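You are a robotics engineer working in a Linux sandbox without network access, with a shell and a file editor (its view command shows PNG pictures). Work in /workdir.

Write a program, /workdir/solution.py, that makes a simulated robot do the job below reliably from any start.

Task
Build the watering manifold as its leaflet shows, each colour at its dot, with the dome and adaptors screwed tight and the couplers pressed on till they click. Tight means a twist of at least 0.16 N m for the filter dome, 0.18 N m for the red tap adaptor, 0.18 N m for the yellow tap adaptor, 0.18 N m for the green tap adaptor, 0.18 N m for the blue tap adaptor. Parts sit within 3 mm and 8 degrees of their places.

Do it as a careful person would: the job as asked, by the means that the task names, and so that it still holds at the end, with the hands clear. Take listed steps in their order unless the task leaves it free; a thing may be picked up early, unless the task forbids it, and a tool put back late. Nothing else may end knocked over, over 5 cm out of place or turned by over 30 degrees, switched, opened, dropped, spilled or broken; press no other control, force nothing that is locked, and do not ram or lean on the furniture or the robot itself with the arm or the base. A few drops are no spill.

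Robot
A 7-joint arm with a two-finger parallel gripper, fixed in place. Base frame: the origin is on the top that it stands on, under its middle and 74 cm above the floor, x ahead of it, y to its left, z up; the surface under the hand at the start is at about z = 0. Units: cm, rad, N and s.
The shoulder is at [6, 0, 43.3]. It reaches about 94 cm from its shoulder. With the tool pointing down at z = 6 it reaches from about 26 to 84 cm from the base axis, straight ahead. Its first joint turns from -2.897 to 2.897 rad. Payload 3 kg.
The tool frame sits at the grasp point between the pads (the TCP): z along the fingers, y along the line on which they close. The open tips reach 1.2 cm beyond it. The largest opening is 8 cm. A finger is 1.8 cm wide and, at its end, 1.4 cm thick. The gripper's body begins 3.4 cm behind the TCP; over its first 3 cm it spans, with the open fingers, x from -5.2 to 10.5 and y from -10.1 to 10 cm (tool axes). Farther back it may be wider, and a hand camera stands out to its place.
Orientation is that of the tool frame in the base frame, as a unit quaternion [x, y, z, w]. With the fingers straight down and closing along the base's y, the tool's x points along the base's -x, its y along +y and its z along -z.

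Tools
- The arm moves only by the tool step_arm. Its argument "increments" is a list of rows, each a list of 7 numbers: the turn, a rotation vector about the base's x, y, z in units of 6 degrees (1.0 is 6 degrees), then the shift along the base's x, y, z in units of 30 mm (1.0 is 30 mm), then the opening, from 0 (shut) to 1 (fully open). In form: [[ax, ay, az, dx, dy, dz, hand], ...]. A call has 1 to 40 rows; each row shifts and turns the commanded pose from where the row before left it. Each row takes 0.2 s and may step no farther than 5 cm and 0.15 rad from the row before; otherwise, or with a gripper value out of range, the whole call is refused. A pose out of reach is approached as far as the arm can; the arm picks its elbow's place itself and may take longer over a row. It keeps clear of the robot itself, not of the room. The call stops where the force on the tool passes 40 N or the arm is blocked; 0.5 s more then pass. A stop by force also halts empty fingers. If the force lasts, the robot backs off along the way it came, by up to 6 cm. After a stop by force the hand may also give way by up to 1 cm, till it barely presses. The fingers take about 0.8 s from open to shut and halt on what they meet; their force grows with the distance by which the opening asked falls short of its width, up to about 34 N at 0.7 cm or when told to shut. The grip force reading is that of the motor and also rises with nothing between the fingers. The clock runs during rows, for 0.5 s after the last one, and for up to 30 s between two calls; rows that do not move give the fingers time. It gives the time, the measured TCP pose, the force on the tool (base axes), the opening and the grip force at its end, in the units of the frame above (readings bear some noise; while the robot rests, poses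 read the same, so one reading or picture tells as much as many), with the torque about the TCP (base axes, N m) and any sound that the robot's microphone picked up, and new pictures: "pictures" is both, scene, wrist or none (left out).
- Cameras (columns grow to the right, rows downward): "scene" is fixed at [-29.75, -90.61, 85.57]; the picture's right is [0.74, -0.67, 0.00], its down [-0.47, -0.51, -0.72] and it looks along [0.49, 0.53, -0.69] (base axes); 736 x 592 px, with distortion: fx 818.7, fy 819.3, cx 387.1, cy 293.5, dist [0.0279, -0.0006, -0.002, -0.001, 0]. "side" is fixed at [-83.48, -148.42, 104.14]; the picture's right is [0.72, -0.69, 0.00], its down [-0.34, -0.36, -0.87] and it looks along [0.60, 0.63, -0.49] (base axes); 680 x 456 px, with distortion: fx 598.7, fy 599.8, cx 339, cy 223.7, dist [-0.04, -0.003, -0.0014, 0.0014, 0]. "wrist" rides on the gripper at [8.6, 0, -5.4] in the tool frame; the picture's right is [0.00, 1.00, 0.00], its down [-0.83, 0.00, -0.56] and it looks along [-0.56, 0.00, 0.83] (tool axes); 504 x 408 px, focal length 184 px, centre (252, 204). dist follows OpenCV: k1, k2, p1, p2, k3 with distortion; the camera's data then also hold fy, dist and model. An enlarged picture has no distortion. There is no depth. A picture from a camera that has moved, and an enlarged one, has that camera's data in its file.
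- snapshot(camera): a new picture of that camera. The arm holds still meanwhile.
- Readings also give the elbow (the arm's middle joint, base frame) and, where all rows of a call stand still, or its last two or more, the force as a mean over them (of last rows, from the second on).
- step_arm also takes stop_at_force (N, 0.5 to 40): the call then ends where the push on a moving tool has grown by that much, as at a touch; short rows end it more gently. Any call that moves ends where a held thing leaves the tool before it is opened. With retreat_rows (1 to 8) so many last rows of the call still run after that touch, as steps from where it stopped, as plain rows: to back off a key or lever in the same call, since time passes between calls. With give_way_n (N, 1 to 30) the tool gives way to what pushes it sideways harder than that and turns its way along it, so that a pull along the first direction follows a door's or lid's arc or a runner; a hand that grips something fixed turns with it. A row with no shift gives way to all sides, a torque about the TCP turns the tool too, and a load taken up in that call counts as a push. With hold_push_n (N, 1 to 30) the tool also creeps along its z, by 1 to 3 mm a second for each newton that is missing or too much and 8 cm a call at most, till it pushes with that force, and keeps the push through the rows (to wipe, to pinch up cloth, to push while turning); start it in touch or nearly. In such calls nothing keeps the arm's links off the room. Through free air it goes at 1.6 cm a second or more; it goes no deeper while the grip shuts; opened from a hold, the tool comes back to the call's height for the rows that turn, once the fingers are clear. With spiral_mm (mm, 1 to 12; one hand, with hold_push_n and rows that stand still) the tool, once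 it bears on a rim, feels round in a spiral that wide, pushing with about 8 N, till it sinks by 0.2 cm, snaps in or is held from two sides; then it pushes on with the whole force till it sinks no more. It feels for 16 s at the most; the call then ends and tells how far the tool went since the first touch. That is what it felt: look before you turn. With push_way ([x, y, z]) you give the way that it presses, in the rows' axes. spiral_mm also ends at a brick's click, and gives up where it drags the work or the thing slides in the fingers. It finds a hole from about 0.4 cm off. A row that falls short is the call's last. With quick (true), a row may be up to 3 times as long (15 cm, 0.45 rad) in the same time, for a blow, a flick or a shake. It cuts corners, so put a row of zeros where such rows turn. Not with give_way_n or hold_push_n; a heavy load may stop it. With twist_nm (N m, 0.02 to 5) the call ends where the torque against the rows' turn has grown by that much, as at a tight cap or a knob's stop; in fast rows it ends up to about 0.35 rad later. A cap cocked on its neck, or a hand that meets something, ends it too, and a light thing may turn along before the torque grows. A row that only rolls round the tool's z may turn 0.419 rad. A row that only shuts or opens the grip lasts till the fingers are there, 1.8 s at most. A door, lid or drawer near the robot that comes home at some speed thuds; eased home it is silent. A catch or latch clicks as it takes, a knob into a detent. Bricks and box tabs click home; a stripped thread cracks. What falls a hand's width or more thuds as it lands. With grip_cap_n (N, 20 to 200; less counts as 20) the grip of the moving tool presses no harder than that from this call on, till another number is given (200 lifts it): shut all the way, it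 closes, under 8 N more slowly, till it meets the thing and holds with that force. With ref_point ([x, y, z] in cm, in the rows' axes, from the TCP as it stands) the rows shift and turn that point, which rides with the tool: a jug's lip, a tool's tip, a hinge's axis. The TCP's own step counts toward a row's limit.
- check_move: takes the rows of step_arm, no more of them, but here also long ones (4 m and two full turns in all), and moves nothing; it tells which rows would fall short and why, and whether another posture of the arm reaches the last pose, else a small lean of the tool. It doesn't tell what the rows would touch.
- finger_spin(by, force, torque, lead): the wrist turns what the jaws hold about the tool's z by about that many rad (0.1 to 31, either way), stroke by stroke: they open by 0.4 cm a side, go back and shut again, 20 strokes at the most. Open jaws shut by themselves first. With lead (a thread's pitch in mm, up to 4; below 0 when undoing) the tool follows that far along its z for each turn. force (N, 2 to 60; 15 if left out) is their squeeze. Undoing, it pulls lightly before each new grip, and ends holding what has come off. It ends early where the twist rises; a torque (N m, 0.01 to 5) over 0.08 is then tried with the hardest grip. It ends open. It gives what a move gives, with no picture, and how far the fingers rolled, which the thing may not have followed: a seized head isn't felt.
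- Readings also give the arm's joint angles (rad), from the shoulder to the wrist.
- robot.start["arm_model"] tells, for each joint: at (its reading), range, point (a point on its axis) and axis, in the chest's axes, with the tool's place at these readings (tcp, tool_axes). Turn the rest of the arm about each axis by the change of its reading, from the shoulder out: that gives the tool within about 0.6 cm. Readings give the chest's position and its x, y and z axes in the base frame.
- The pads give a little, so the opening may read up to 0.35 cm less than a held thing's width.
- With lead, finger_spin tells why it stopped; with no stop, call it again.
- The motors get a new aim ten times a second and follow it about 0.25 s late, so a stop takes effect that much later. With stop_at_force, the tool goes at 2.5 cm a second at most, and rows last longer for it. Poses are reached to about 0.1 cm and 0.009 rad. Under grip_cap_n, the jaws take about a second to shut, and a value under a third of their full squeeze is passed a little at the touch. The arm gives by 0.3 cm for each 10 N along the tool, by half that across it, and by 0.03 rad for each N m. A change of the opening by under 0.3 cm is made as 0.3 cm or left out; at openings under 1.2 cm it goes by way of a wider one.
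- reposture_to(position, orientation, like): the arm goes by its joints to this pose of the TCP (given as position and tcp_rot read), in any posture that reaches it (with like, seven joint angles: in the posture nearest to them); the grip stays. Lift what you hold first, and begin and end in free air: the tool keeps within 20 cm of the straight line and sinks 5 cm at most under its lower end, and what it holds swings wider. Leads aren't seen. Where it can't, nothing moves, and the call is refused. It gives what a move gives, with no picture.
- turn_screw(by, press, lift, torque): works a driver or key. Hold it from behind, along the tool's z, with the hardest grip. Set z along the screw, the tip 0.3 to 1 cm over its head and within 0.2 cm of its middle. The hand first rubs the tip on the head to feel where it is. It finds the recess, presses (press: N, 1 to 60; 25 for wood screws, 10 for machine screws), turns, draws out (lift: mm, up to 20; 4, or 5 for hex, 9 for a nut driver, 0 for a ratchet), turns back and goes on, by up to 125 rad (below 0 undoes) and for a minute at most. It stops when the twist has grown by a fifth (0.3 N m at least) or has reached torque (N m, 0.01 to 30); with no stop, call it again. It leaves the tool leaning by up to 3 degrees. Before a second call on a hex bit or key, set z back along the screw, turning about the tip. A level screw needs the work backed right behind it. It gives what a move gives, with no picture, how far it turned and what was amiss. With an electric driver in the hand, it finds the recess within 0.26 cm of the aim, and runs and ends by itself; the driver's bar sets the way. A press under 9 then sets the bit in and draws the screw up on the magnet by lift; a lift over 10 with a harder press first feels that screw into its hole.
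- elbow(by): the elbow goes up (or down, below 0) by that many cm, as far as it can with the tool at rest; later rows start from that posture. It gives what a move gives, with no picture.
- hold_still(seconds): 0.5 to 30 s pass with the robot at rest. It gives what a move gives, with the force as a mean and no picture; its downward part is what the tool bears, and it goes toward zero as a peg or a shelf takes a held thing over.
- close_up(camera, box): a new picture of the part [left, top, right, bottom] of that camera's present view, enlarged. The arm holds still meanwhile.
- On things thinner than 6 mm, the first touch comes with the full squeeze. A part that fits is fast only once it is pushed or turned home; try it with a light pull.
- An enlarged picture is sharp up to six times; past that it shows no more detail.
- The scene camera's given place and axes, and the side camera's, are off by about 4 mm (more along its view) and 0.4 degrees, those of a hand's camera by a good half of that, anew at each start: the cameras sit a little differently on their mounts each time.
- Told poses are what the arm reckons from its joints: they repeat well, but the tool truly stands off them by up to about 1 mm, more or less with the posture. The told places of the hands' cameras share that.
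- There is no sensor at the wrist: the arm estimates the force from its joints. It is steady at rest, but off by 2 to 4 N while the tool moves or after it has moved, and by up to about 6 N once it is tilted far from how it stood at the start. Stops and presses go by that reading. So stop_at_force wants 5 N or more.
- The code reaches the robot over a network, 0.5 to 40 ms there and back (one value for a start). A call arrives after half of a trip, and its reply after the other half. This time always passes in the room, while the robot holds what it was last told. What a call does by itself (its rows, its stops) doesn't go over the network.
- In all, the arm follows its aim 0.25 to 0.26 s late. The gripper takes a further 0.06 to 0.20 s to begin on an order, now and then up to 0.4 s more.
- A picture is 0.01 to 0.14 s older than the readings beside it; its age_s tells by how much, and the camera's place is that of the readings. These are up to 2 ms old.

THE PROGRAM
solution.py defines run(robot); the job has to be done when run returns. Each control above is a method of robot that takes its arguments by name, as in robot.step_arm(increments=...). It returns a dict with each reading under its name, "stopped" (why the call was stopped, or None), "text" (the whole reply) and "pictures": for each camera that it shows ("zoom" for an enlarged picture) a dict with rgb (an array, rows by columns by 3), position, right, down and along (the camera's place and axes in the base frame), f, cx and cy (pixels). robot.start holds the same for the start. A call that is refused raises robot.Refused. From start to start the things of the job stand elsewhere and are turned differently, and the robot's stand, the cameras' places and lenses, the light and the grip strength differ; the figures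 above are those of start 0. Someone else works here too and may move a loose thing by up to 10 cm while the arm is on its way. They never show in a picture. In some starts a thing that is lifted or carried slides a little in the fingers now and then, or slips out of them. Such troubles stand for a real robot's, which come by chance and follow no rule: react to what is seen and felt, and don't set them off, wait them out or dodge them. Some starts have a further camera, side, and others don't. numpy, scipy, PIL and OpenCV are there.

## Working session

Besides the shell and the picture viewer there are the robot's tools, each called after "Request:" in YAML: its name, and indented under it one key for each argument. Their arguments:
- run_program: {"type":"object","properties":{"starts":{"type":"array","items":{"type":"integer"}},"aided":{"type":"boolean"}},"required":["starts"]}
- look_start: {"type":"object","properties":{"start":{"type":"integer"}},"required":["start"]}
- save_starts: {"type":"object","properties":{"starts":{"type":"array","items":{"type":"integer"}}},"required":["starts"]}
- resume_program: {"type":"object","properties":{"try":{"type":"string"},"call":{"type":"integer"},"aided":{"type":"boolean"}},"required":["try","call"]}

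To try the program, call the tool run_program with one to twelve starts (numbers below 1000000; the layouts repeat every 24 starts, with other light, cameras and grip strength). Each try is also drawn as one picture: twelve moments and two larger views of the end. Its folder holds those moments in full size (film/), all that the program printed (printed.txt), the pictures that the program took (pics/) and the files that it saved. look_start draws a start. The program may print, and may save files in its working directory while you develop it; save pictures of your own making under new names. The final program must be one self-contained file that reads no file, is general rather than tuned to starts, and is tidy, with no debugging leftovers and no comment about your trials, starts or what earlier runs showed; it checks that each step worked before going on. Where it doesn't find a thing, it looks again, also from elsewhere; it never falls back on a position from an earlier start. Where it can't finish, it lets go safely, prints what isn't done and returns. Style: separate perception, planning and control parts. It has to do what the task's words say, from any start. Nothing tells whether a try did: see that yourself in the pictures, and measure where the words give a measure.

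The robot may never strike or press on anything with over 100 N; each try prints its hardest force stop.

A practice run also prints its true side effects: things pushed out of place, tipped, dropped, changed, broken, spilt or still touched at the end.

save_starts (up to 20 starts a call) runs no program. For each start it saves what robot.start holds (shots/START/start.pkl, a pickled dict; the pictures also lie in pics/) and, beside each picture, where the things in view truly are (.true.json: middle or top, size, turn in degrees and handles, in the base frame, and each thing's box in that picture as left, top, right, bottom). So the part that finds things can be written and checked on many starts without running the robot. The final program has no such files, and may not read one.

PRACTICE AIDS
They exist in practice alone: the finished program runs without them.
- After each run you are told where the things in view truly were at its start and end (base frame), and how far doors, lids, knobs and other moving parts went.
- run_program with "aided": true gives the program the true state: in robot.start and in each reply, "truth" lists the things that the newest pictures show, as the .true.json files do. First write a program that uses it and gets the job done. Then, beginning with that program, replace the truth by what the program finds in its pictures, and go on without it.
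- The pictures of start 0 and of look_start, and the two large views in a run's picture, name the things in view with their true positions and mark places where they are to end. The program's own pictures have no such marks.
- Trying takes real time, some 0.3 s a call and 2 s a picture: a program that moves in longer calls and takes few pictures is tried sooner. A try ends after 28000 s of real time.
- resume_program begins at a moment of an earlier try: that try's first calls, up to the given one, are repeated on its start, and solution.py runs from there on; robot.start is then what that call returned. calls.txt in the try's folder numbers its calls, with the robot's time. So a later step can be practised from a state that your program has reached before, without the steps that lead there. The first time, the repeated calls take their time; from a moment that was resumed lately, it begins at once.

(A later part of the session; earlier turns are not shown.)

```bash
cd /workdir/dev; cat src/32_plans.py src/50_driver.py
```

```text
# ======================================================================================
# Planning: grasps
# ======================================================================================

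DOWN = np.diag([-1.0, 1.0, -1.0])
YAWS = np.radians(np.arange(0, 360, 15))
PAD_CENTRE = 0.32       # beyond the TCP
LIFT = 6.5              # of the hand over the pose in which it grasps or lets go
UPRIGHT = 0.12          # a part that is tilted less stands upright
STROKE = np.pi / 2      # of the hand as it screws


@dataclass
class Grasps:
    """Tool poses that take hold of a part, with what each costs and the opening that they need."""
    tools: np.ndarray
    costs: np.ndarray
    opening: float
    tilt: float = None      # of the part's axis when it is set down; None if it is set down as it lay


def open_for(shape):
    return 2 * shape.radius + 2.0


def release_for(shape):
    return 2 * shape.radius + 0.9


def height_cost(tools, opening):
    """What it costs to have the hand so near the bench; infinite where it would touch."""
    lowest = (tools[..., 2, :3] @ np.vstack(hand_pieces(opening)).T).min(axis=-1) + tools[..., 2, 3]
    return np.where((lowest > 0.14) & (tools[..., 2, 2] < -0.5), cramped(lowest, 0.6), np.inf)


def grasp_cost(part, tools, opening):
    """What it costs to have the open hand so near the part and the bench, and so far from plumb."""
    costs = height_cost(tools, opening) + 2 * (1 + tools[..., 2, 2]) + 6 * tools[..., 2, 1] ** 2
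    room = hand_clearance(tools[np.isfinite(costs)], opening, part.solids())
    costs[np.isfinite(costs)] += np.where(room > 0.25, cramped(room, 0.8), np.inf)
    return costs


def best_of_rows(tools, costs):
    best = np.arange(len(tools)), costs.argmin(axis=1)
    return tools[best], costs[best]


def top_grasps(part):
    tools = pose(spin(Z, YAWS) @ DOWN, carry(part.pose, (0, 0, part.shape.hold)))
    return Grasps(tools, np.zeros(len(tools)), open_for(part.shape))


def pads_on(part, bottom, top, turns):
    """Tool poses (turns, places, 4, 4) with the pads on a stretch of a part, and a cost for being off its middle."""
    rim = min(0.7, (top - bottom) / 2)
    heights = np.linspace(bottom + rim, top - rim, int((top - bottom) / 0.6) + 1)
    heights, rises = np.array(list(product(np.r_[heights, top - rim + np.array([0.25, 0.5])], (0, 0.2, 0.4, 0.55)))).T
    pads = heights[:, None] * part.axis + rises[:, None] * Z
    off = np.linalg.norm(pads - np.clip(pads @ part.axis, bottom + rim, top - rim)[:, None] * part.axis, axis=-1)
    pads = part.pose[:3, 3] + pads[off < 0.62]
    return pose(turns[:, None], pads - PAD_CENTRE * turns[:, None, :, 2]), 3 * off[off < 0.62] ** 2


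def setting_down(part, tools, tilt):
    """For each grasp, the tool's pose that sets the part down over the origin with its axis at a tilt."""
    if tilt is None:
        return shifted(tools, -part.middle * (1, 1, 0) - carry(part.pose, part.shape.hull)[:, 2].min() * Z)
    held = inverse(tools) @ part.pose
    pitch = np.arctan2(held[..., 0, 2], -held[..., 2, 2])
    turns = DOWN @ spin(Y, pitch - np.where(pitch < 0, -tilt, tilt))
    middle = turns @ carry(held, [part.shape.middle])[..., 0, :, None]
    return pose(turns, carry(part.shape.resting((0, 0), tilt, 0), part.shape.middle) - middle[..., 0])


def standing_at(place, held, tool):
    """The pose, turned as little as may be from the given one, in which the tool stands a held part on a place."""
    turn = tool[:3, :3] @ spin(Y, np.arctan2(held.axis[0], -held.axis[2]))
    return pose(turn, place - turn @ held.pose[:3, 3])


def side_grasps(part):
    """Grasps square across the barrel, for each tilt at which they can set the part down, the most upright first."""
    turns = part.pose[:3, :3] @ np.array([spin(Z, roll) @ DOWN @ spin(Y, pitch) for roll, pitch in product(
        np.radians(np.arange(0, 360, 10)), np.radians(np.arange(-180, 180, 9)))])
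    tools, costs = pads_on(part, *part.shape.barrel, turns[(turns[:, 2, 2] < -0.5) & (np.abs(turns[:, 2, 1]) < 0.4)])
    opening = open_for(part.shape)
    costs = costs + grasp_cost(part, tools, opening)
    for tilt in np.radians(part.shape.rests):
        puts = setting_down(part, tools, tilt)
        totals = costs + height_cost(puts, opening) + 2 * (1 + puts[..., 2, 2])
        grasps = Grasps(*best_of_rows(tools, totals), opening, tilt)
        if tilt < part.tilt + 0.8 and np.isfinite(grasps.costs).any():
            yield grasps


def skew_grasps(part):
    """Grasps askew or off centre, the mildest first. They may turn the part, and only get it out of a corner."""
    shape = part.shape
    yaws, pitches, rolls = np.radians(list(product(range(0, 360, 10), range(-54, 55, 18), range(-22, 23, 11)))).T
    turns = spin(Z, yaws) @ DOWN @ spin(Y, pitches) @ spin(X, rolls)
    skews = np.arcsin(np.minimum(np.abs(turns[:, :, 1] @ part.axis), 1))
    middle = shape.barrel[0], max(shape.barrel[1], shape.hold - PAD_CENTRE)
    stretches = middle, (shape.length - 0.9, shape.length), (0, 0.9)
    tiers = (0, 0.4, 0), (0, 0.4, 2), (0.4, 0.8, 1), (0.8, 2.0, 3)
    for stretch, (least, most, wider) in product(stretches, tiers):
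        chosen, opening = (skews >= least) & (skews < most), min(open_for(shape) + wider, FULL_OPENING)
        if not chosen.any():
            continue
        tools, costs = pads_on(part, *stretch, turns[chosen])
        aim = part.middle if stretch is middle else carry(part.pose, np.mean(stretch) * Z) + Z
        tools, costs = best_of_rows(tools, costs + 0.3 * np.linalg.norm(tools[..., :3, 3] - aim, axis=-1)
                                    + height_cost(tools, opening))
        asides = np.array([-1, 0, 1]) * max(opening - open_for(shape), 1.0) / 2
        tools = tools[:, None] @ pose(position=asides[:, None] * Y)
        costs = (costs + 3 * skews[chosen])[:, None] + 0.5 * np.abs(asides) + grasp_cost(part, tools, opening)
        yield Grasps(tools.reshape(-1, 4, 4), costs.ravel(), opening)


def next_grasps(part):
    """A few unlike tool poses that would bring a part on."""
    if part.tilt < UPRIGHT:
        return top_grasps(part).tools[::8]
    grasps = next(side_grasps(part), None) or next(skew_grasps(part))
    sides = [np.where((grasps.tools[:, 2, 0] > 0) == camera_up, grasps.costs, np.inf) for camera_up in (True, False)]
    return grasps.tools[[side.argmin() for side in sides]]


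# ======================================================================================
# Planning: looks, moves of parts, and the way onto a seat
# ======================================================================================

@dataclass
class Visit:
    """A pose of the tool down among the things, with the pose and posture above from which it is reached."""
    tool: np.ndarray
    hover: np.ndarray
    joints: np.ndarray
    cost: float

    @property
    def lift(self):
        return self.hover[:3, 3] - self.tool[:3, 3]


@dataclass
class Move:
    """How a part is picked up, and where it is set down; nowhere if it goes on to its seat."""
    part: Part
    opening: float
    pick: Visit
    place: Visit = None


class Planner:
    """Chooses what the hand does, from what is known of the world."""

    def __init__(self, kinematics, eyes, world):
        self.kinematics, self.eyes, self.world = kinematics, eyes, world
        self.whim = 0.0     # how much say chance has, so that what has failed is not tried over and over
        self.chance = np.random.default_rng(0)

    def whims(self, count):
        return self.whim * self.chance.random(count)

    def way(self, start, goal, opening, load=None):
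        """Postures from start to goal, above whatever may lie on the bench unseen."""
        layer = replace(BENCH_TOP, margin=6.0 if load is None else 0.5)
        way = self.kinematics.way(start, goal, self.world.solids(), layer, opening, load)
        if way is None:
            raise NoWay('there is no free way for the arm')
        return way

    def reachable(self, strokes, costs, solids, near, pull=0.15, roll=0.0):
        """Visits for those strokes of tool poses, from hover to goal, that the arm can make; the best first."""
        order, visits = np.argsort(costs)[:np.isfinite(costs).sum()], []
        for start in range(0, len(order), 60):
            batch = order[start:start + 60]
            if visits and visits[0].cost < costs[batch[0]] + 0.5:
                break
            joints, strains = self.kinematics.solve(strokes[batch], solids, near, pull, roll)
            visits += [Visit(stroke[-1], stroke[0], postures_along[0], cost) for stroke, postures_along, cost
                       in zip(strokes[batch], joints, costs[batch] + strains) if np.isfinite(cost)]
            visits.sort(key=lambda visit: visit.cost)
        return visits

    def look(self, target, distance, joints, side=None, outline=ring(3.0, 0, 8)):
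        """A posture from which the hand camera sees a place, if asked from about a compass side; or None."""
        leans, bearings, distances, yaws = np.array(list(product(
            np.radians((0, -20, 20, -40, 40)), np.radians((5, 20, 35)), (distance, distance + 7), YAWS[::2]))).T
        turns = spin(Z, yaws) @ DOWN @ spin(Y, leans)
        sights = distances[:, None] * (spin(Y, -bearings) @ Z) + self.eyes.mount[:3, 3]
        tools = pose(turns, target - (turns @ sights[..., None])[..., 0])
        eyes = (tools @ self.eyes.mount)[:, :3, 3]
        costs = (2 * leans) ** 2 + (4 * (angle_between(eyes - target, Z) - 0.4)) ** 2 + 0.1 * (distances - distance)
        costs += self.whims(len(costs)) / 2
        if side is not None:
            costs += 2 * wrapped(yaws + np.pi - side) ** 2
        solids = self.world.solids()
        blockers = [solid for solid in [self.world.leaflet()] + self.world.pipework() + BODY
                    if solid.distance(target + outline).min() > 0]
        costs += 12 * hidden(eyes[:, None], target + outline, blockers).mean(axis=1)
        room = hand_clearance(tools, FULL_OPENING, solids + BODY + [replace(BENCH_TOP, margin=6.0)])
        visits = self.reachable(tools[:, None], np.where((room > 3) & (costs < 14), costs, np.inf), solids, joints, 0.4)
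        return visits[0].joints if visits else None

    def descents(self, grasps, part, near, picking):
        """Visits to those tool poses that the open hand can come down to, straight down or along its fingers."""
        solids, least = self.world.solids(without=part), 0.35 if self.whim < 1 else 0.2
        keep = np.flatnonzero(np.isfinite(grasps.costs))
        for opening in (grasps.opening, round(2 * part.shape.radius, 1)):
            keep = keep[hand_clearance(grasps.tools[keep], opening, solids + BODY) > least]
        tools, costs = grasps.tools[keep], grasps.costs[keep] + self.whims(len(keep))
        backs = tools[:, :3, 2] / tools[:, 2:3, 2]
        slanted = np.linalg.norm(backs, axis=1) > 1.04
        lifts = LIFT * np.vstack([np.tile(Z, (len(tools), 1)), backs[slanted]])
        tools, costs = np.concatenate([tools, tools[slanted]]), np.r_[costs, costs[slanted] + 1.0]
        ways = shifted(tools[:, None], np.linspace(1, 0, 5)[:, None] * lifts[:, None])
        room = hand_clearance(ways, grasps.opening, solids + BODY).min(axis=1)
        costs = np.where(room > least, costs + cramped(room), np.inf)
        if picking:
            costs += self.lifting_cost(part, ways, grasps.opening, solids + BODY)
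        return self.reachable(ways[:, [0, -1]], costs, solids, near, pull=0.15 if picking else 0.4)

    def low_hover(self, visit, opening):
        """The visit with its hover at half the height if there is room, so that a part that slips does not fall far."""
        solids, hover = self.world.solids(), (visit.tool + visit.hover) / 2
        joints = self.kinematics.nearest(visit.joints, hover, solids)
        near = joints is not None and np.abs(joints - visit.joints).max() < 0.4
        roomy = hand_clearance(hover, opening, solids + BODY) > 1.5
        return replace(visit, hover=hover, joints=joints) if near and roomy else visit

    def lifting_cost(self, part, ways, opening, solids):
        """Infinite where the hand would strike the part or the part something else; high where it is out of sight."""
        hull = carry(part.pose, part.shape.hull)
        lifts = ways[:, :, None, :3, 3] - ways[:, -1:, None, :3, 3]
        room = clearance((hull + lifts).reshape(-1, *hull.shape), solids).reshape(ways.shape[:2])
        free = ((room.min(axis=1) > np.minimum(room[:, -1] - 0.1, 0.5))
                & (hand_clearance(ways[:, :-1], opening, part.solids()).min(axis=1) > 0.25))
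        eyes = (ways[:, 0] @ self.eyes.mount)[:, None, :3, 3]
        return np.where(free, 5 * hidden(eyes, hull, solids).mean(axis=1), np.inf)

    def move_for(self, part, joints):
        """The move that brings a part nearest to its seat: onto it, upright, or to a better place; or None."""
        if part.tilt < UPRIGHT:
            grasps = top_grasps(part)
            picks = self.descents(grasps, part, joints, picking=True)
            if picks:
                return Move(part, grasps.opening, picks[0])
        return self.move_aside(part, joints)

    def move_aside(self, part, joints, away_from=None):
        """The move that sets a part down at a free place, as nearly upright as one grasp can; or None."""
        for grasps in chain(side_grasps(part), skew_grasps(part)):
            for pick in self.descents(grasps, part, joints, picking=True)[:2]:
                place = self.place_for(part, grasps, pick, away_from)
                if place:
                    return Move(part, grasps.opening, pick, place)
        return None

    def free_places(self, part, joints, away_from):
        """Places on the bench with room for a part, and their costs; the best first."""
        world = self.world
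        spots = level_grid(world.bench, (-44, -42), (44.1, -3), 2.5, 0.0).reshape(-1, 3)
        room = np.min([solid.distance(spots + z * Z) for solid in world.solids(without=part) + BODY for z in (1, 7)],
                      axis=0) - part.shape.length / 2
        reach = np.linalg.norm((spots - SHOULDER)[:, :2], axis=1)
        costs = (cramped(room, 6.0) + np.square(np.maximum(np.abs(reach - 46) - 8, 0) / 6) + self.whims(len(spots))
                 + 0.04 * np.linalg.norm(spots - tool_pose(joints)[:3, 3], axis=1)
                 + 0.02 * np.linalg.norm(spots - world.manifold[:3, 3], axis=1))
        usable = (room > 1.5) & (away_from is None or np.linalg.norm(spots - away_from, axis=1) > 18)
        order = np.argsort(np.where(usable, costs, np.inf))[:usable.sum()]
        return spots[order], costs[order]

    def place_for(self, part, grasps, pick, away_from=None):
        """A visit that sets a part down where its next grasp is easy, or None."""
        put = setting_down(part, pick.tool, grasps.tilt)
        onward = next_grasps(replace(part, pose=put @ inverse(pick.tool) @ part.pose))
        spots, costs = self.free_places(part, pick.joints, away_from)
        for batch in (slice(0, 24, 3), slice(24, 96, 8), slice(96, None, 16)):
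            frames = pose(spin(Z, YAWS), spots[batch, None]).reshape(-1, 4, 4)
            prospects = np.minimum(self.prospects(frames[:, None] @ onward, part), 12 if batch.stop is None else np.inf)
            places = Grasps(frames @ put, np.repeat(costs[batch], len(YAWS)) + prospects, grasps.opening)
            visits = self.descents(places, part, pick.joints, picking=False)
            if visits:
                return visits[0]
        return None

    def prospects(self, tools, part):
        """For each row of tool poses, the cost of the easiest."""
        flat, solids = tools.reshape(-1, 4, 4), self.world.solids(without=part)
        room = hand_clearance(flat, open_for(part.shape), solids + BODY)
        costs = np.where(room > 1.2, cramped(room, 3.0), np.inf)
        costs[room > 1.2] += 1.5 * self.kinematics.solve(flat[room > 1.2, None], solids)[1]
        return costs.reshape(tools.shape[:2]).min(axis=1)

    def seat_visit(self, seat, joints):
        """The way down onto a seat, with room for a whole stroke if it is screwed, from a hover that shows the dots.

        The hover is turned against the pose on the seat by as much as that takes."""
        world, solids = self.world, self.world.solids(without=seat)
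        tools = top_grasps(world.on_seat(seat)).tools
        hovers = shifted(tools, (max(world.tallest(), seat.mouth) + 2.0 - seat.home) * Z)
        stroke = STROKE if seat.fastening == 'screw' else 0.0
        room = hand_clearance(tools[:, None] @ pose(spin(Z, np.linspace(0, stroke, 13))), release_for(seat.shape),
                              solids + BODY).min(axis=1)
        dots = np.array([len(self.dots_in_view(hover, seat.shape)) for hover in hovers])
        turns = wrapped(YAWS[:, None] - YAWS)
        usable = (dots >= 2) & (turns > -0.01) & (turns < stroke + 0.01)
        views = np.where(usable, 0.7 * (4 - dots) + 0.2 * turns, np.inf)
        costs = np.where(room > 0.15, cramped(room, 1.2) + views.min(axis=1), np.inf) + self.whims(len(tools))
        visits = self.reachable(np.stack([hovers, tools], axis=1), costs, solids, joints, roll=stroke + 0.3)
        if not visits:
            raise Trouble('the hand cannot get at the seat')
        best = np.abs(tools - visits[0].tool).sum(axis=(1, 2)).argmin()
        posture = visits[0].joints + np.eye(7)[6] * turns[best, views[best].argmin()]
        return replace(visits[0], hover=tool_pose(posture), joints=posture)

    def dots_in_view(self, tool, shape):
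        """The numbers of the dots that the hand camera sees whole while the hand holds a part from above."""
        view = self.eyes.expected(tool)
        held = Part(shape, None, tool @ pose(DOWN, (0, 0, shape.hold)))
        rims = carry(self.world.manifold, DOTS[:, None] + ring(DOT_RADIUS + 0.3, 0.05, 8))
        blockers = held.solids(0.2) + hand_solids(tool, 2 * shape.radius) + self.world.pipework()
        return np.flatnonzero((view.shows(rims, 4) & ~hidden(view.eye, rims, blockers)).all(axis=1))


# ======================================================================================
# Control
# ======================================================================================

ROW_TIME = 0.2
ROW_SHIFT = 3.0
ROW_TURN = np.radians(6)
STILL = np.zeros(6)


def line_rows(start, goal, speed):
    """Rows that lead straight from one pose to another."""
    shift, turn = goal[:3, 3] - start[:3, 3], turn_between(start, goal)
    count = min(int(max(np.linalg.norm(shift) / (speed * ROW_TIME), np.linalg.norm(turn) / 0.1)) + 1, 40)
    return [np.r_[turn / ROW_TURN, shift / ROW_SHIFT] / count] * count


def roll_rows(tool, angle):
    """Rows that only roll the tool round its own z."""
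    count = int(abs(angle) / 0.27) + 1
    return [np.r_[tool[:3, 2] * angle / ROW_TURN, 0, 0, 0] / count] * count


class Driver:
    """Moves the arm and the fingers, and keeps the newest readings."""

    def __init__(self, robot):
        self.robot = robot
        self.sounds = ''
        self.note(robot.start)
        self.opening = self.width

    def note(self, reply, aim=None):
        """Take in a reply; `aim` is the commanded pose, from which the next rows count."""
        self.reply = reply
        self.sounds += str(reply.get('heard') or '')
        self.tool = pose(Rotation.from_quat(reply['tcp_rot']).as_matrix(), reply['position'])
        self.joints = np.array(reply['joint angles'], float)
        self.force = np.array(reply.get('mean force', reply['force']), float)
        self.twist = float(reply['wrist_torque'][2])
        self.width = float(reply['width'])
        self.aim = aim if aim is not None and not reply['stopped'] else self.tool
        return reply['stopped']

    def step(self, rows, aim, openings=None, **options):
        """Run rows, at the present opening or at one for each; returns why they were stopped, or None."""
        openings = openings or [self.opening] * len(rows)
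        self.opening = openings[-1]
        increments = np.column_stack([rows, np.clip(np.array(openings) / FULL_OPENING, 0, 1)])
        try:
            return self.note(self.robot.step_arm(increments=increments.tolist(), **options), aim)
        except self.robot.Refused as refusal:
            raise Trouble(f'a move was refused: {refusal}') from None

    def rest(self, rows=1):
        self.step([STILL] * rows, self.aim)

    def set_opening(self, opening, **options):
        self.step([STILL], self.aim, [opening], **options)

    def move(self, goal, speed=10.0, **options):
        shift = goal[:3, 3] - self.aim[:3, 3]
        stopped = self.step(line_rows(self.aim, goal, speed), goal, **options)
        if stopped and "on the row's line" in self.reply['text']:
            self.aim = shifted(goal, unit(shift) * ((self.tool[:3, 3] - goal[:3, 3]) @ unit(shift)))
        return stopped

    def roll(self, angle, **options):
        return self.step(roll_rows(self.aim, angle), self.aim @ pose(spin(Z, angle)), **options)

    def follow(self, way, longest_turn=1.6, longest_shift=np.inf):
        """Go through postures, in legs short enough to stay close to the checked way."""
        for start, goal in zip([self.joints] + way, way):
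            shift = Kinematics.length(tool_pose(np.linspace(start, goal, 12))[:, :2, 3])
            legs = int(max(np.abs(goal - start).max() / longest_turn, shift / longest_shift)) + 1
            postures_along = np.linspace(start, goal, legs + 1)
            for leg in zip(postures_along, postures_along[1:]):
                stopped = self.go_by_joints(*leg)
                if stopped:
                    raise Trouble(f'the arm was stopped on its way: {stopped}')

    def go_by_joints(self, start, goal):
        """Where the arm will not take the goal's posture, the tool goes the same way in postures of its choice."""
        tool = tool_pose(goal)
        try:
            return self.note(self.robot.reposture_to(
                position=tool[:3, 3].tolist(), like=goal.tolist(),
                orientation=Rotation.from_matrix(tool[:3, :3]).as_quat().tolist()), tool)
        except self.robot.Refused:
            tools = tool_pose(np.linspace(start, goal, int(np.abs(goal - start).max() / 0.25) + 2)[1:])
            return next(filter(None, map(self.move, tools)), None)
```

```bash
cd /workdir/dev; cat src/51_hand.py src/55_scout.py
```

```text
class Hand(Driver):
    """What the robot does by feel."""

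    TOUCH = 6.0         # N
    GIVE = 0.03         # cm a newton along the tool; half of that across it
    PITCH = 0.2         # of the threads
    STROKES_HOME = 12   # that it takes to run a part down its thread

    def __init__(self, robot):
        super().__init__(robot)
        self.held = None    # the part in the fingers, in the tool's frame
        self.taken_at = 0.0  # the width at which it was taken

    def take(self, part):
        self.held, self.taken_at = part, self.width

    def has_slid(self):
        return abs(self.width - self.taken_at) > 0.3

    def travel(self, planner, joints):
        """Go to a posture; with a part in short legs, so that it is not flung if it slips."""
        load = self.held and carry(self.held.pose, self.held.shape.hull)
        longest_turn, longest_shift = (0.5, 4.0) if self.held else (1.6, np.inf)
        try:
            self.follow(planner.way(self.joints, joints, round(self.width, 1), load), longest_turn, longest_shift)
            self.rest()
        finally:
            self.check_hold()

    def go(self, goal, speed=10.0):
        """A straight move on which nothing should be met."""
        stopped = self.move(goal, speed)
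        self.check_hold()
        if stopped:
            raise Trouble(f'the hand was stopped: {stopped}')

    def rise(self, height):
        self.go(shifted(self.aim, max(height - self.aim[2, 3], 0) * Z))

    def check_hold(self):
        if self.held and (self.width < 0.4 or 'left the tool' in str(self.reply['stopped'])):
            self.held = None
            raise Trouble('the part slipped out of the fingers')

    def touch(self, goal, expected=0.0):
        """Move gently till something is met, within `expected` of the goal if all is well. Returns the way left."""
        left = np.inf
        while self.move(goal, 2.5, stop_at_force=self.TOUCH):
            self.check_hold()
            before, left = left, np.linalg.norm(goal[:3, 3] - self.tool[:3, 3])
            if left < expected or before - left < 0.25:
                return left
        self.check_hold()
        return 0.0

    def shut_on(self, shape):
        self.set_opening(0.0, grip_cap_n=shape.squeeze)
        self.await_grip(shape)

    def await_grip(self, shape):
        for _ in range(2):
            if self.width > 2 * shape.radius + 0.1:
                self.rest(3)

    def let_go(self, opening):
        self.held = None
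        self.set_opening(opening)

    def regrip(self, tool, shape):
        """Open, move and roll to a pose nearby, and take hold of the part there."""
        self.held = None
        angle = turn_between(self.aim, tool) @ tool[:3, 2]
        rows = [STILL] + line_rows(self.aim, tool @ pose(spin(Z, -angle)), 4.0) + roll_rows(tool, angle) + [STILL] * 2
        self.step(rows, tool, [release_for(shape)] * (len(rows) - 1) + [0.0], grip_cap_n=shape.squeeze)
        self.await_grip(shape)
        if np.abs(inverse(tool) @ self.tool - pose()).max() > 0.4 or not shape.fits_grip(self.width):
            raise Trouble('the fingers do not find the part on its seat')

    def feel_for_bore(self, reach_mm):
        self.step([STILL] * 3, None, hold_push_n=8.0, spiral_mm=reach_mm)
        self.check_hold()

    def press(self, until):
        """Push down in steps, yielding sideways, till `until` holds or the push is as hard as the arm allows."""
        self.rest(2)
        idle, push, start = self.force, 0.0, self.aim
        while not until(push) and push < 33 and start[2, 3] - self.aim[2, 3] < 3:
            sideways = (self.force - idle) * (1, 1, 0) * self.GIVE / 3
            if self.move(shifted(self.aim, sideways - min(0.2, (36 - push) * self.GIVE) * Z)):
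                break
            push = self.force[2] - idle[2]
        self.move(self.tool)

    def shove(self):
        """A push that ends at the arm's own force limit."""
        self.move(shifted(self.aim, -2.5 * Z), 0.6)
        self.move(self.tool)

    def resists_pull(self):
        self.rest(2)
        start, idle = self.aim, self.force
        self.move(shifted(start, 14 * self.GIVE * Z))
        self.rest(2)
        pull = idle[2] - self.force[2]
        self.move(start)
        return pull > 7

    def screw(self, home, seat):
        """Run a part down its thread and on till the fingers slip on it; whether the twist then shows it tight.

        `home` is the tool's pose at the start of a stroke once the part is home."""
        self.let_go(release_for(seat.shape))
        if np.linalg.norm((self.tool - self.aim)[:3, 3]) > 0.15:
            self.aim = self.tool
        idle, twists = [], []
        for count in range(self.STROKES_HOME + 10):
            left = max(self.STROKES_HOME - count - 1, 0) * STROKE * self.PITCH / (2 * np.pi)
            self.regrip(shifted(home, left * Z), seat.shape)
            if count < self.STROKES_HOME:
                self.roll(STROKE, twist_nm=0.5)
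                idle.append(self.twist)
                continue
            for _ in range(6):
                self.roll(STROKE / 6)
                twists.append(self.twist - np.median(idle))
                if len(twists) >= 9 and np.mean(twists[-9:]) > seat.twist and max(twists[-9:]) > 1.5 * seat.twist:
                    return True
        return False


# ======================================================================================
# The job
# ======================================================================================

SURE = 0.38         # the least match at which a fit is believed
SURVEY = ((-28, -8), (-28, -30), (0, -30), (28, -30), (28, -8))


def first_sight(robot, eyes, hand, kinematics):
    """A rough world, from the start's pictures or else from a look all round."""
    views = [View.of(picture) for picture in robot.start['pictures'].values()]
    for roll in (None, *np.linspace(kinematics.low[6] + 0.3, kinematics.high[6] - 0.3, 5)):
        if roll is not None:
            hand.follow([np.r_[hand.joints[:6], roll]])
            hand.rest()
            views = eyes.fixed() + [eyes.wide()]
        manifold = find_manifold(views)
        if manifold is not None:
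            return World(manifold, find_bench(views, manifold))
    raise Trouble('the manifold is nowhere to be seen')


class Scout:
    """Takes the camera round and keeps the world up to date."""

    def __init__(self, eyes, hand, planner):
        self.eyes, self.hand, self.planner, self.world = eyes, hand, planner, planner.world
        self.wides, self.grey, self.surveyed = [], None, False

    def go_look(self, target, distance, **options):
        """Bring the camera over a place; whether that could be done."""
        joints = self.planner.look(target, distance, self.hand.joints, **options)
        if joints is not None:
            with suppress(NoWay):
                self.hand.travel(self.planner, joints)
                return True
        return False

    def learn_manifold(self):
        """Read the dots from several sides: that gives the seats and the error in the camera's told pose."""
        world = self.world
        for distance in (22, 27, 32, 24, 29):
            wides, closes = zip(*self.views_of_dots(distance))
            votes, sightings = np.zeros((len(DOTS), len(COLOURS))), []
            for view in closes:
                found = find_dots(view, world.manifold, 0.8)
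                for number, colour, _ in found:
                    votes[number, COLOURS.index(colour)] += 1
                rims = carry(world.manifold, DOTS[:, None] + ring(DOT_RADIUS + 0.1, 0.05, 12))
                covered = hidden(view.eye, rims, world.pipework()[1:]).any(axis=1)
                sightings.append([(number, pixel) for number, _, pixel in found if not covered[number]])
            colours = [COLOURS[best] for best in votes.argmax(axis=1)]
            if sum(map(len, sightings)) < 8 or len(set(colours)) < len(DOTS) or not votes.any(axis=1).all():
                continue
            manifold, error, misfit = fit_camera_error(world.manifold, closes, sightings)
            if misfit < 0.1:
                world.manifold, world.seats, self.eyes.error = manifold, seats_in_order(colours), error
                self.wides = [replace(view, camera=view.camera @ error) for view in wides]
                beside = carry(manifold, [(x, y, 0) for x in range(-20, 21) for y in (-9, -7.5, 7.5, 9)])
                self.grey = usual_grey(np.array([view.colours(beside) for view in self.wides]))
                return
        raise Trouble('the dots on the manifold cannot be read')

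    def learn_bench(self):
        """Look at both ends of the leaflet, which tell where the bench and its walls are."""
        world, views = self.world, self.wides + self.eyes.fixed()
        world.bench = find_bench(views, world.manifold)
        for x in (-LEAFLET_WIDTH / 2, LEAFLET_WIDTH / 2):
            if self.go_look(carry(world.bench, (x, -5, 0)), 36, side=yaw_of(world.bench) - np.pi / 2):
                views.append(self.eyes.wide())
        world.bench = find_bench(views, world.manifold)

    def views_of_dots(self, distance):
        """A wide and an enlarged view of the dots from each side, keeping track of the manifold."""
        world, views = self.world, []
        for side in (-1.57, -2.9, -0.25, 1.57):
            middle = carry(world.manifold, DOTS.mean(axis=0))
            if not self.go_look(middle, distance, side=yaw_of(world.manifold) + side, outline=ring(1, 0.3, 4)):
                continue
            wide = self.eyes.wide()
            seen = find_manifold([wide])
            if seen is not None:
                frames = [world.manifold] + [seen @ flat_pose(count * OUTLET_SPACING, 0, 0) for count in (0, -1, 1)]
                world.manifold = max(frames, key=lambda frame: len(find_dots(wide, frame, 0.5)))
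            views.append((wide, self.eyes.close(self.hand.tool, carry(world.manifold, DOTS.mean(axis=0)), 12.5)))
        if not views:
            raise Trouble('the manifold is out of reach')
        return views

    def check_manifold(self, shape):
        """Fit the manifold to the dots under the hand; returns how far it has moved, infinity if that is unsure."""
        def way_to(frame):
            return np.linalg.norm(carry(frame, DOTS) - carry(before, DOTS), axis=1).max()

        world, view = self.world, self.eyes.wide()
        before, colours = world.manifold, [seat.colour for seat in world.seats[-len(DOTS):]]
        for attempt in range(2):
            numbers = self.planner.dots_in_view(self.hand.tool, shape)
            sightings = [(number, pixel) for number, colour, pixel in find_dots(view, world.manifold, 0.5)
                         if number in numbers and colour == colours[number]]
            if len(sightings) >= 2:
                manifold, misfit = fit_manifold(world.manifold, view, sightings)
                if misfit < 0.1:
                    world.manifold = manifold
                    return way_to(manifold)
            seen = find_manifold([view] + (self.eyes.fixed() if attempt else []), colours)
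            world.manifold = before if seen is None else seen
        if way_to(world.manifold) < 2.5:
            world.manifold = before
        return np.inf

    def examine(self, place, shapes, colour, known=None):
        """Look closely at a place, and note the part that is there, if any."""
        world, hand = self.world, self.hand
        others = [part for part in world.loose if np.linalg.norm((part.middle - place)[:2]) > 2.2]
        props = replace(world, loose=others).solids() + BODY
        solids, view = props + hand_solids(hand.tool, hand.width), self.eyes.close(hand.tool, place, 6.5)
        stances = [(shape, tilt, world.level_at(place)) for shape in shapes for tilt in shape.rests]
        part = identify(view, place, stances, colour, solids, known.axis if known else Z)
        missed = [shape for shape in shapes if self.surveyed and world.lacks(shape, colour)]
        if part.match < 0.5 and missed and min(prop.distance(place) for prop in props) < 4:
            stances = list(product(missed, range(0, 181, 15), {0.0, world.level_at(place, reach=3.0)}))
            leaning = identify(view, place, stances, colour, solids, known.axis if known else Z)
            part = leaning if leaning.match > part.match + 0.12 else part
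        if part.match < (SURE / 2 if known and part.lies_like(known) else SURE):
            return None
        world.loose = [other for other in world.loose if np.linalg.norm(other.middle - part.middle) > 1.5 and (
            part.shape is INSERT or other.shape is not part.shape or other.colour != part.colour)] + [part]
        return part

    def recheck(self, part):
        """A known part as it is seen now; it is forgotten if it is gone."""
        self.world.loose = [other for other in self.world.loose if other is not part]
        return self.examine(part.middle, (part.shape,), part.colour, known=part)

    def take_stock(self, near=None):
        """Note the parts in view that are not known yet, and look again at the known ones near a place."""
        world = self.world
        overview = Overview(self.eyes.wide(), world)
        block, whole = overview.block() or (None, False)
        if block and (whole or not world.block):
            world.block = block
        for part in list(world.loose) if near is not None else ():
            if np.linalg.norm((part.middle - near)[:2]) < 13 and overview.sees(carry(part.pose, part.shape.hull)).all():
                self.recheck(part)
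        for spot in overview.spots():
            shapes = [shape for shape in spot.shapes if any(
                seat.shape is shape and seat.colour == spot.colour and not seat.filled for seat in world.seats)]
            if shapes and not any(overview.explains(part, spot) for part in world.loose):
                self.examine(spot.place, shapes, spot.colour)

    def survey(self):
        for x, y in SURVEY:
            if self.go_look(carry(self.world.bench, (x, y, 0)), 36):
                self.take_stock()
        self.surveyed = True
        self.search(self.world.all_known, carry(self.world.bench, (0, -20, 0)))

    def look_round(self, place, side=None):
        if self.go_look(np.array([*place[:2], 1.5]), 30, side=side):
            self.take_stock(near=place)

    def search(self, found, near):
        """Look over the bench, outwards from a place, till `found` holds."""
        world = self.world
        places = level_grid(world.bench, (-42, -48), (43, 9), 14, 0.0).reshape(-1, 3)
        places = places[np.min([solid.distance(places + 8 * Z) for solid in STAND + [world.leaflet()]], axis=0) > 2]
        places = [near] * 3 + sorted(places, key=lambda place: np.linalg.norm(place - near))
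        for count, place in enumerate(places):
            if found():
                return
            self.look_round(place, side=2.2 * count + self.planner.whim)

    def in_hand(self):
        """The held part, in the tool's frame, as it is seen to sit between the pads."""
        hand, held = self.hand, self.hand.held
        view = self.eyes.close(hand.tool, carry(hand.tool, held.middle), held.shape.length / 2 + 1.8)
        return fit_in_hand(view, hand.tool, held, hand.width, self.grey)

    def height_over_seat(self, seat):
        """How far above its home the part on a seat is seen to be; 0 if it cannot be made out."""
        hand, part = self.hand, self.world.on_seat(seat)
        view = self.eyes.close(hand.tool, part.middle, part.shape.length / 2 + 2.5)
        seen = fit_on_seat(view, part, self.world.solids(without=seat) + hand_solids(hand.tool, hand.width), self.grey)
        return (seen.middle[2] - part.middle[2]) * (seen.match > SURE)
```

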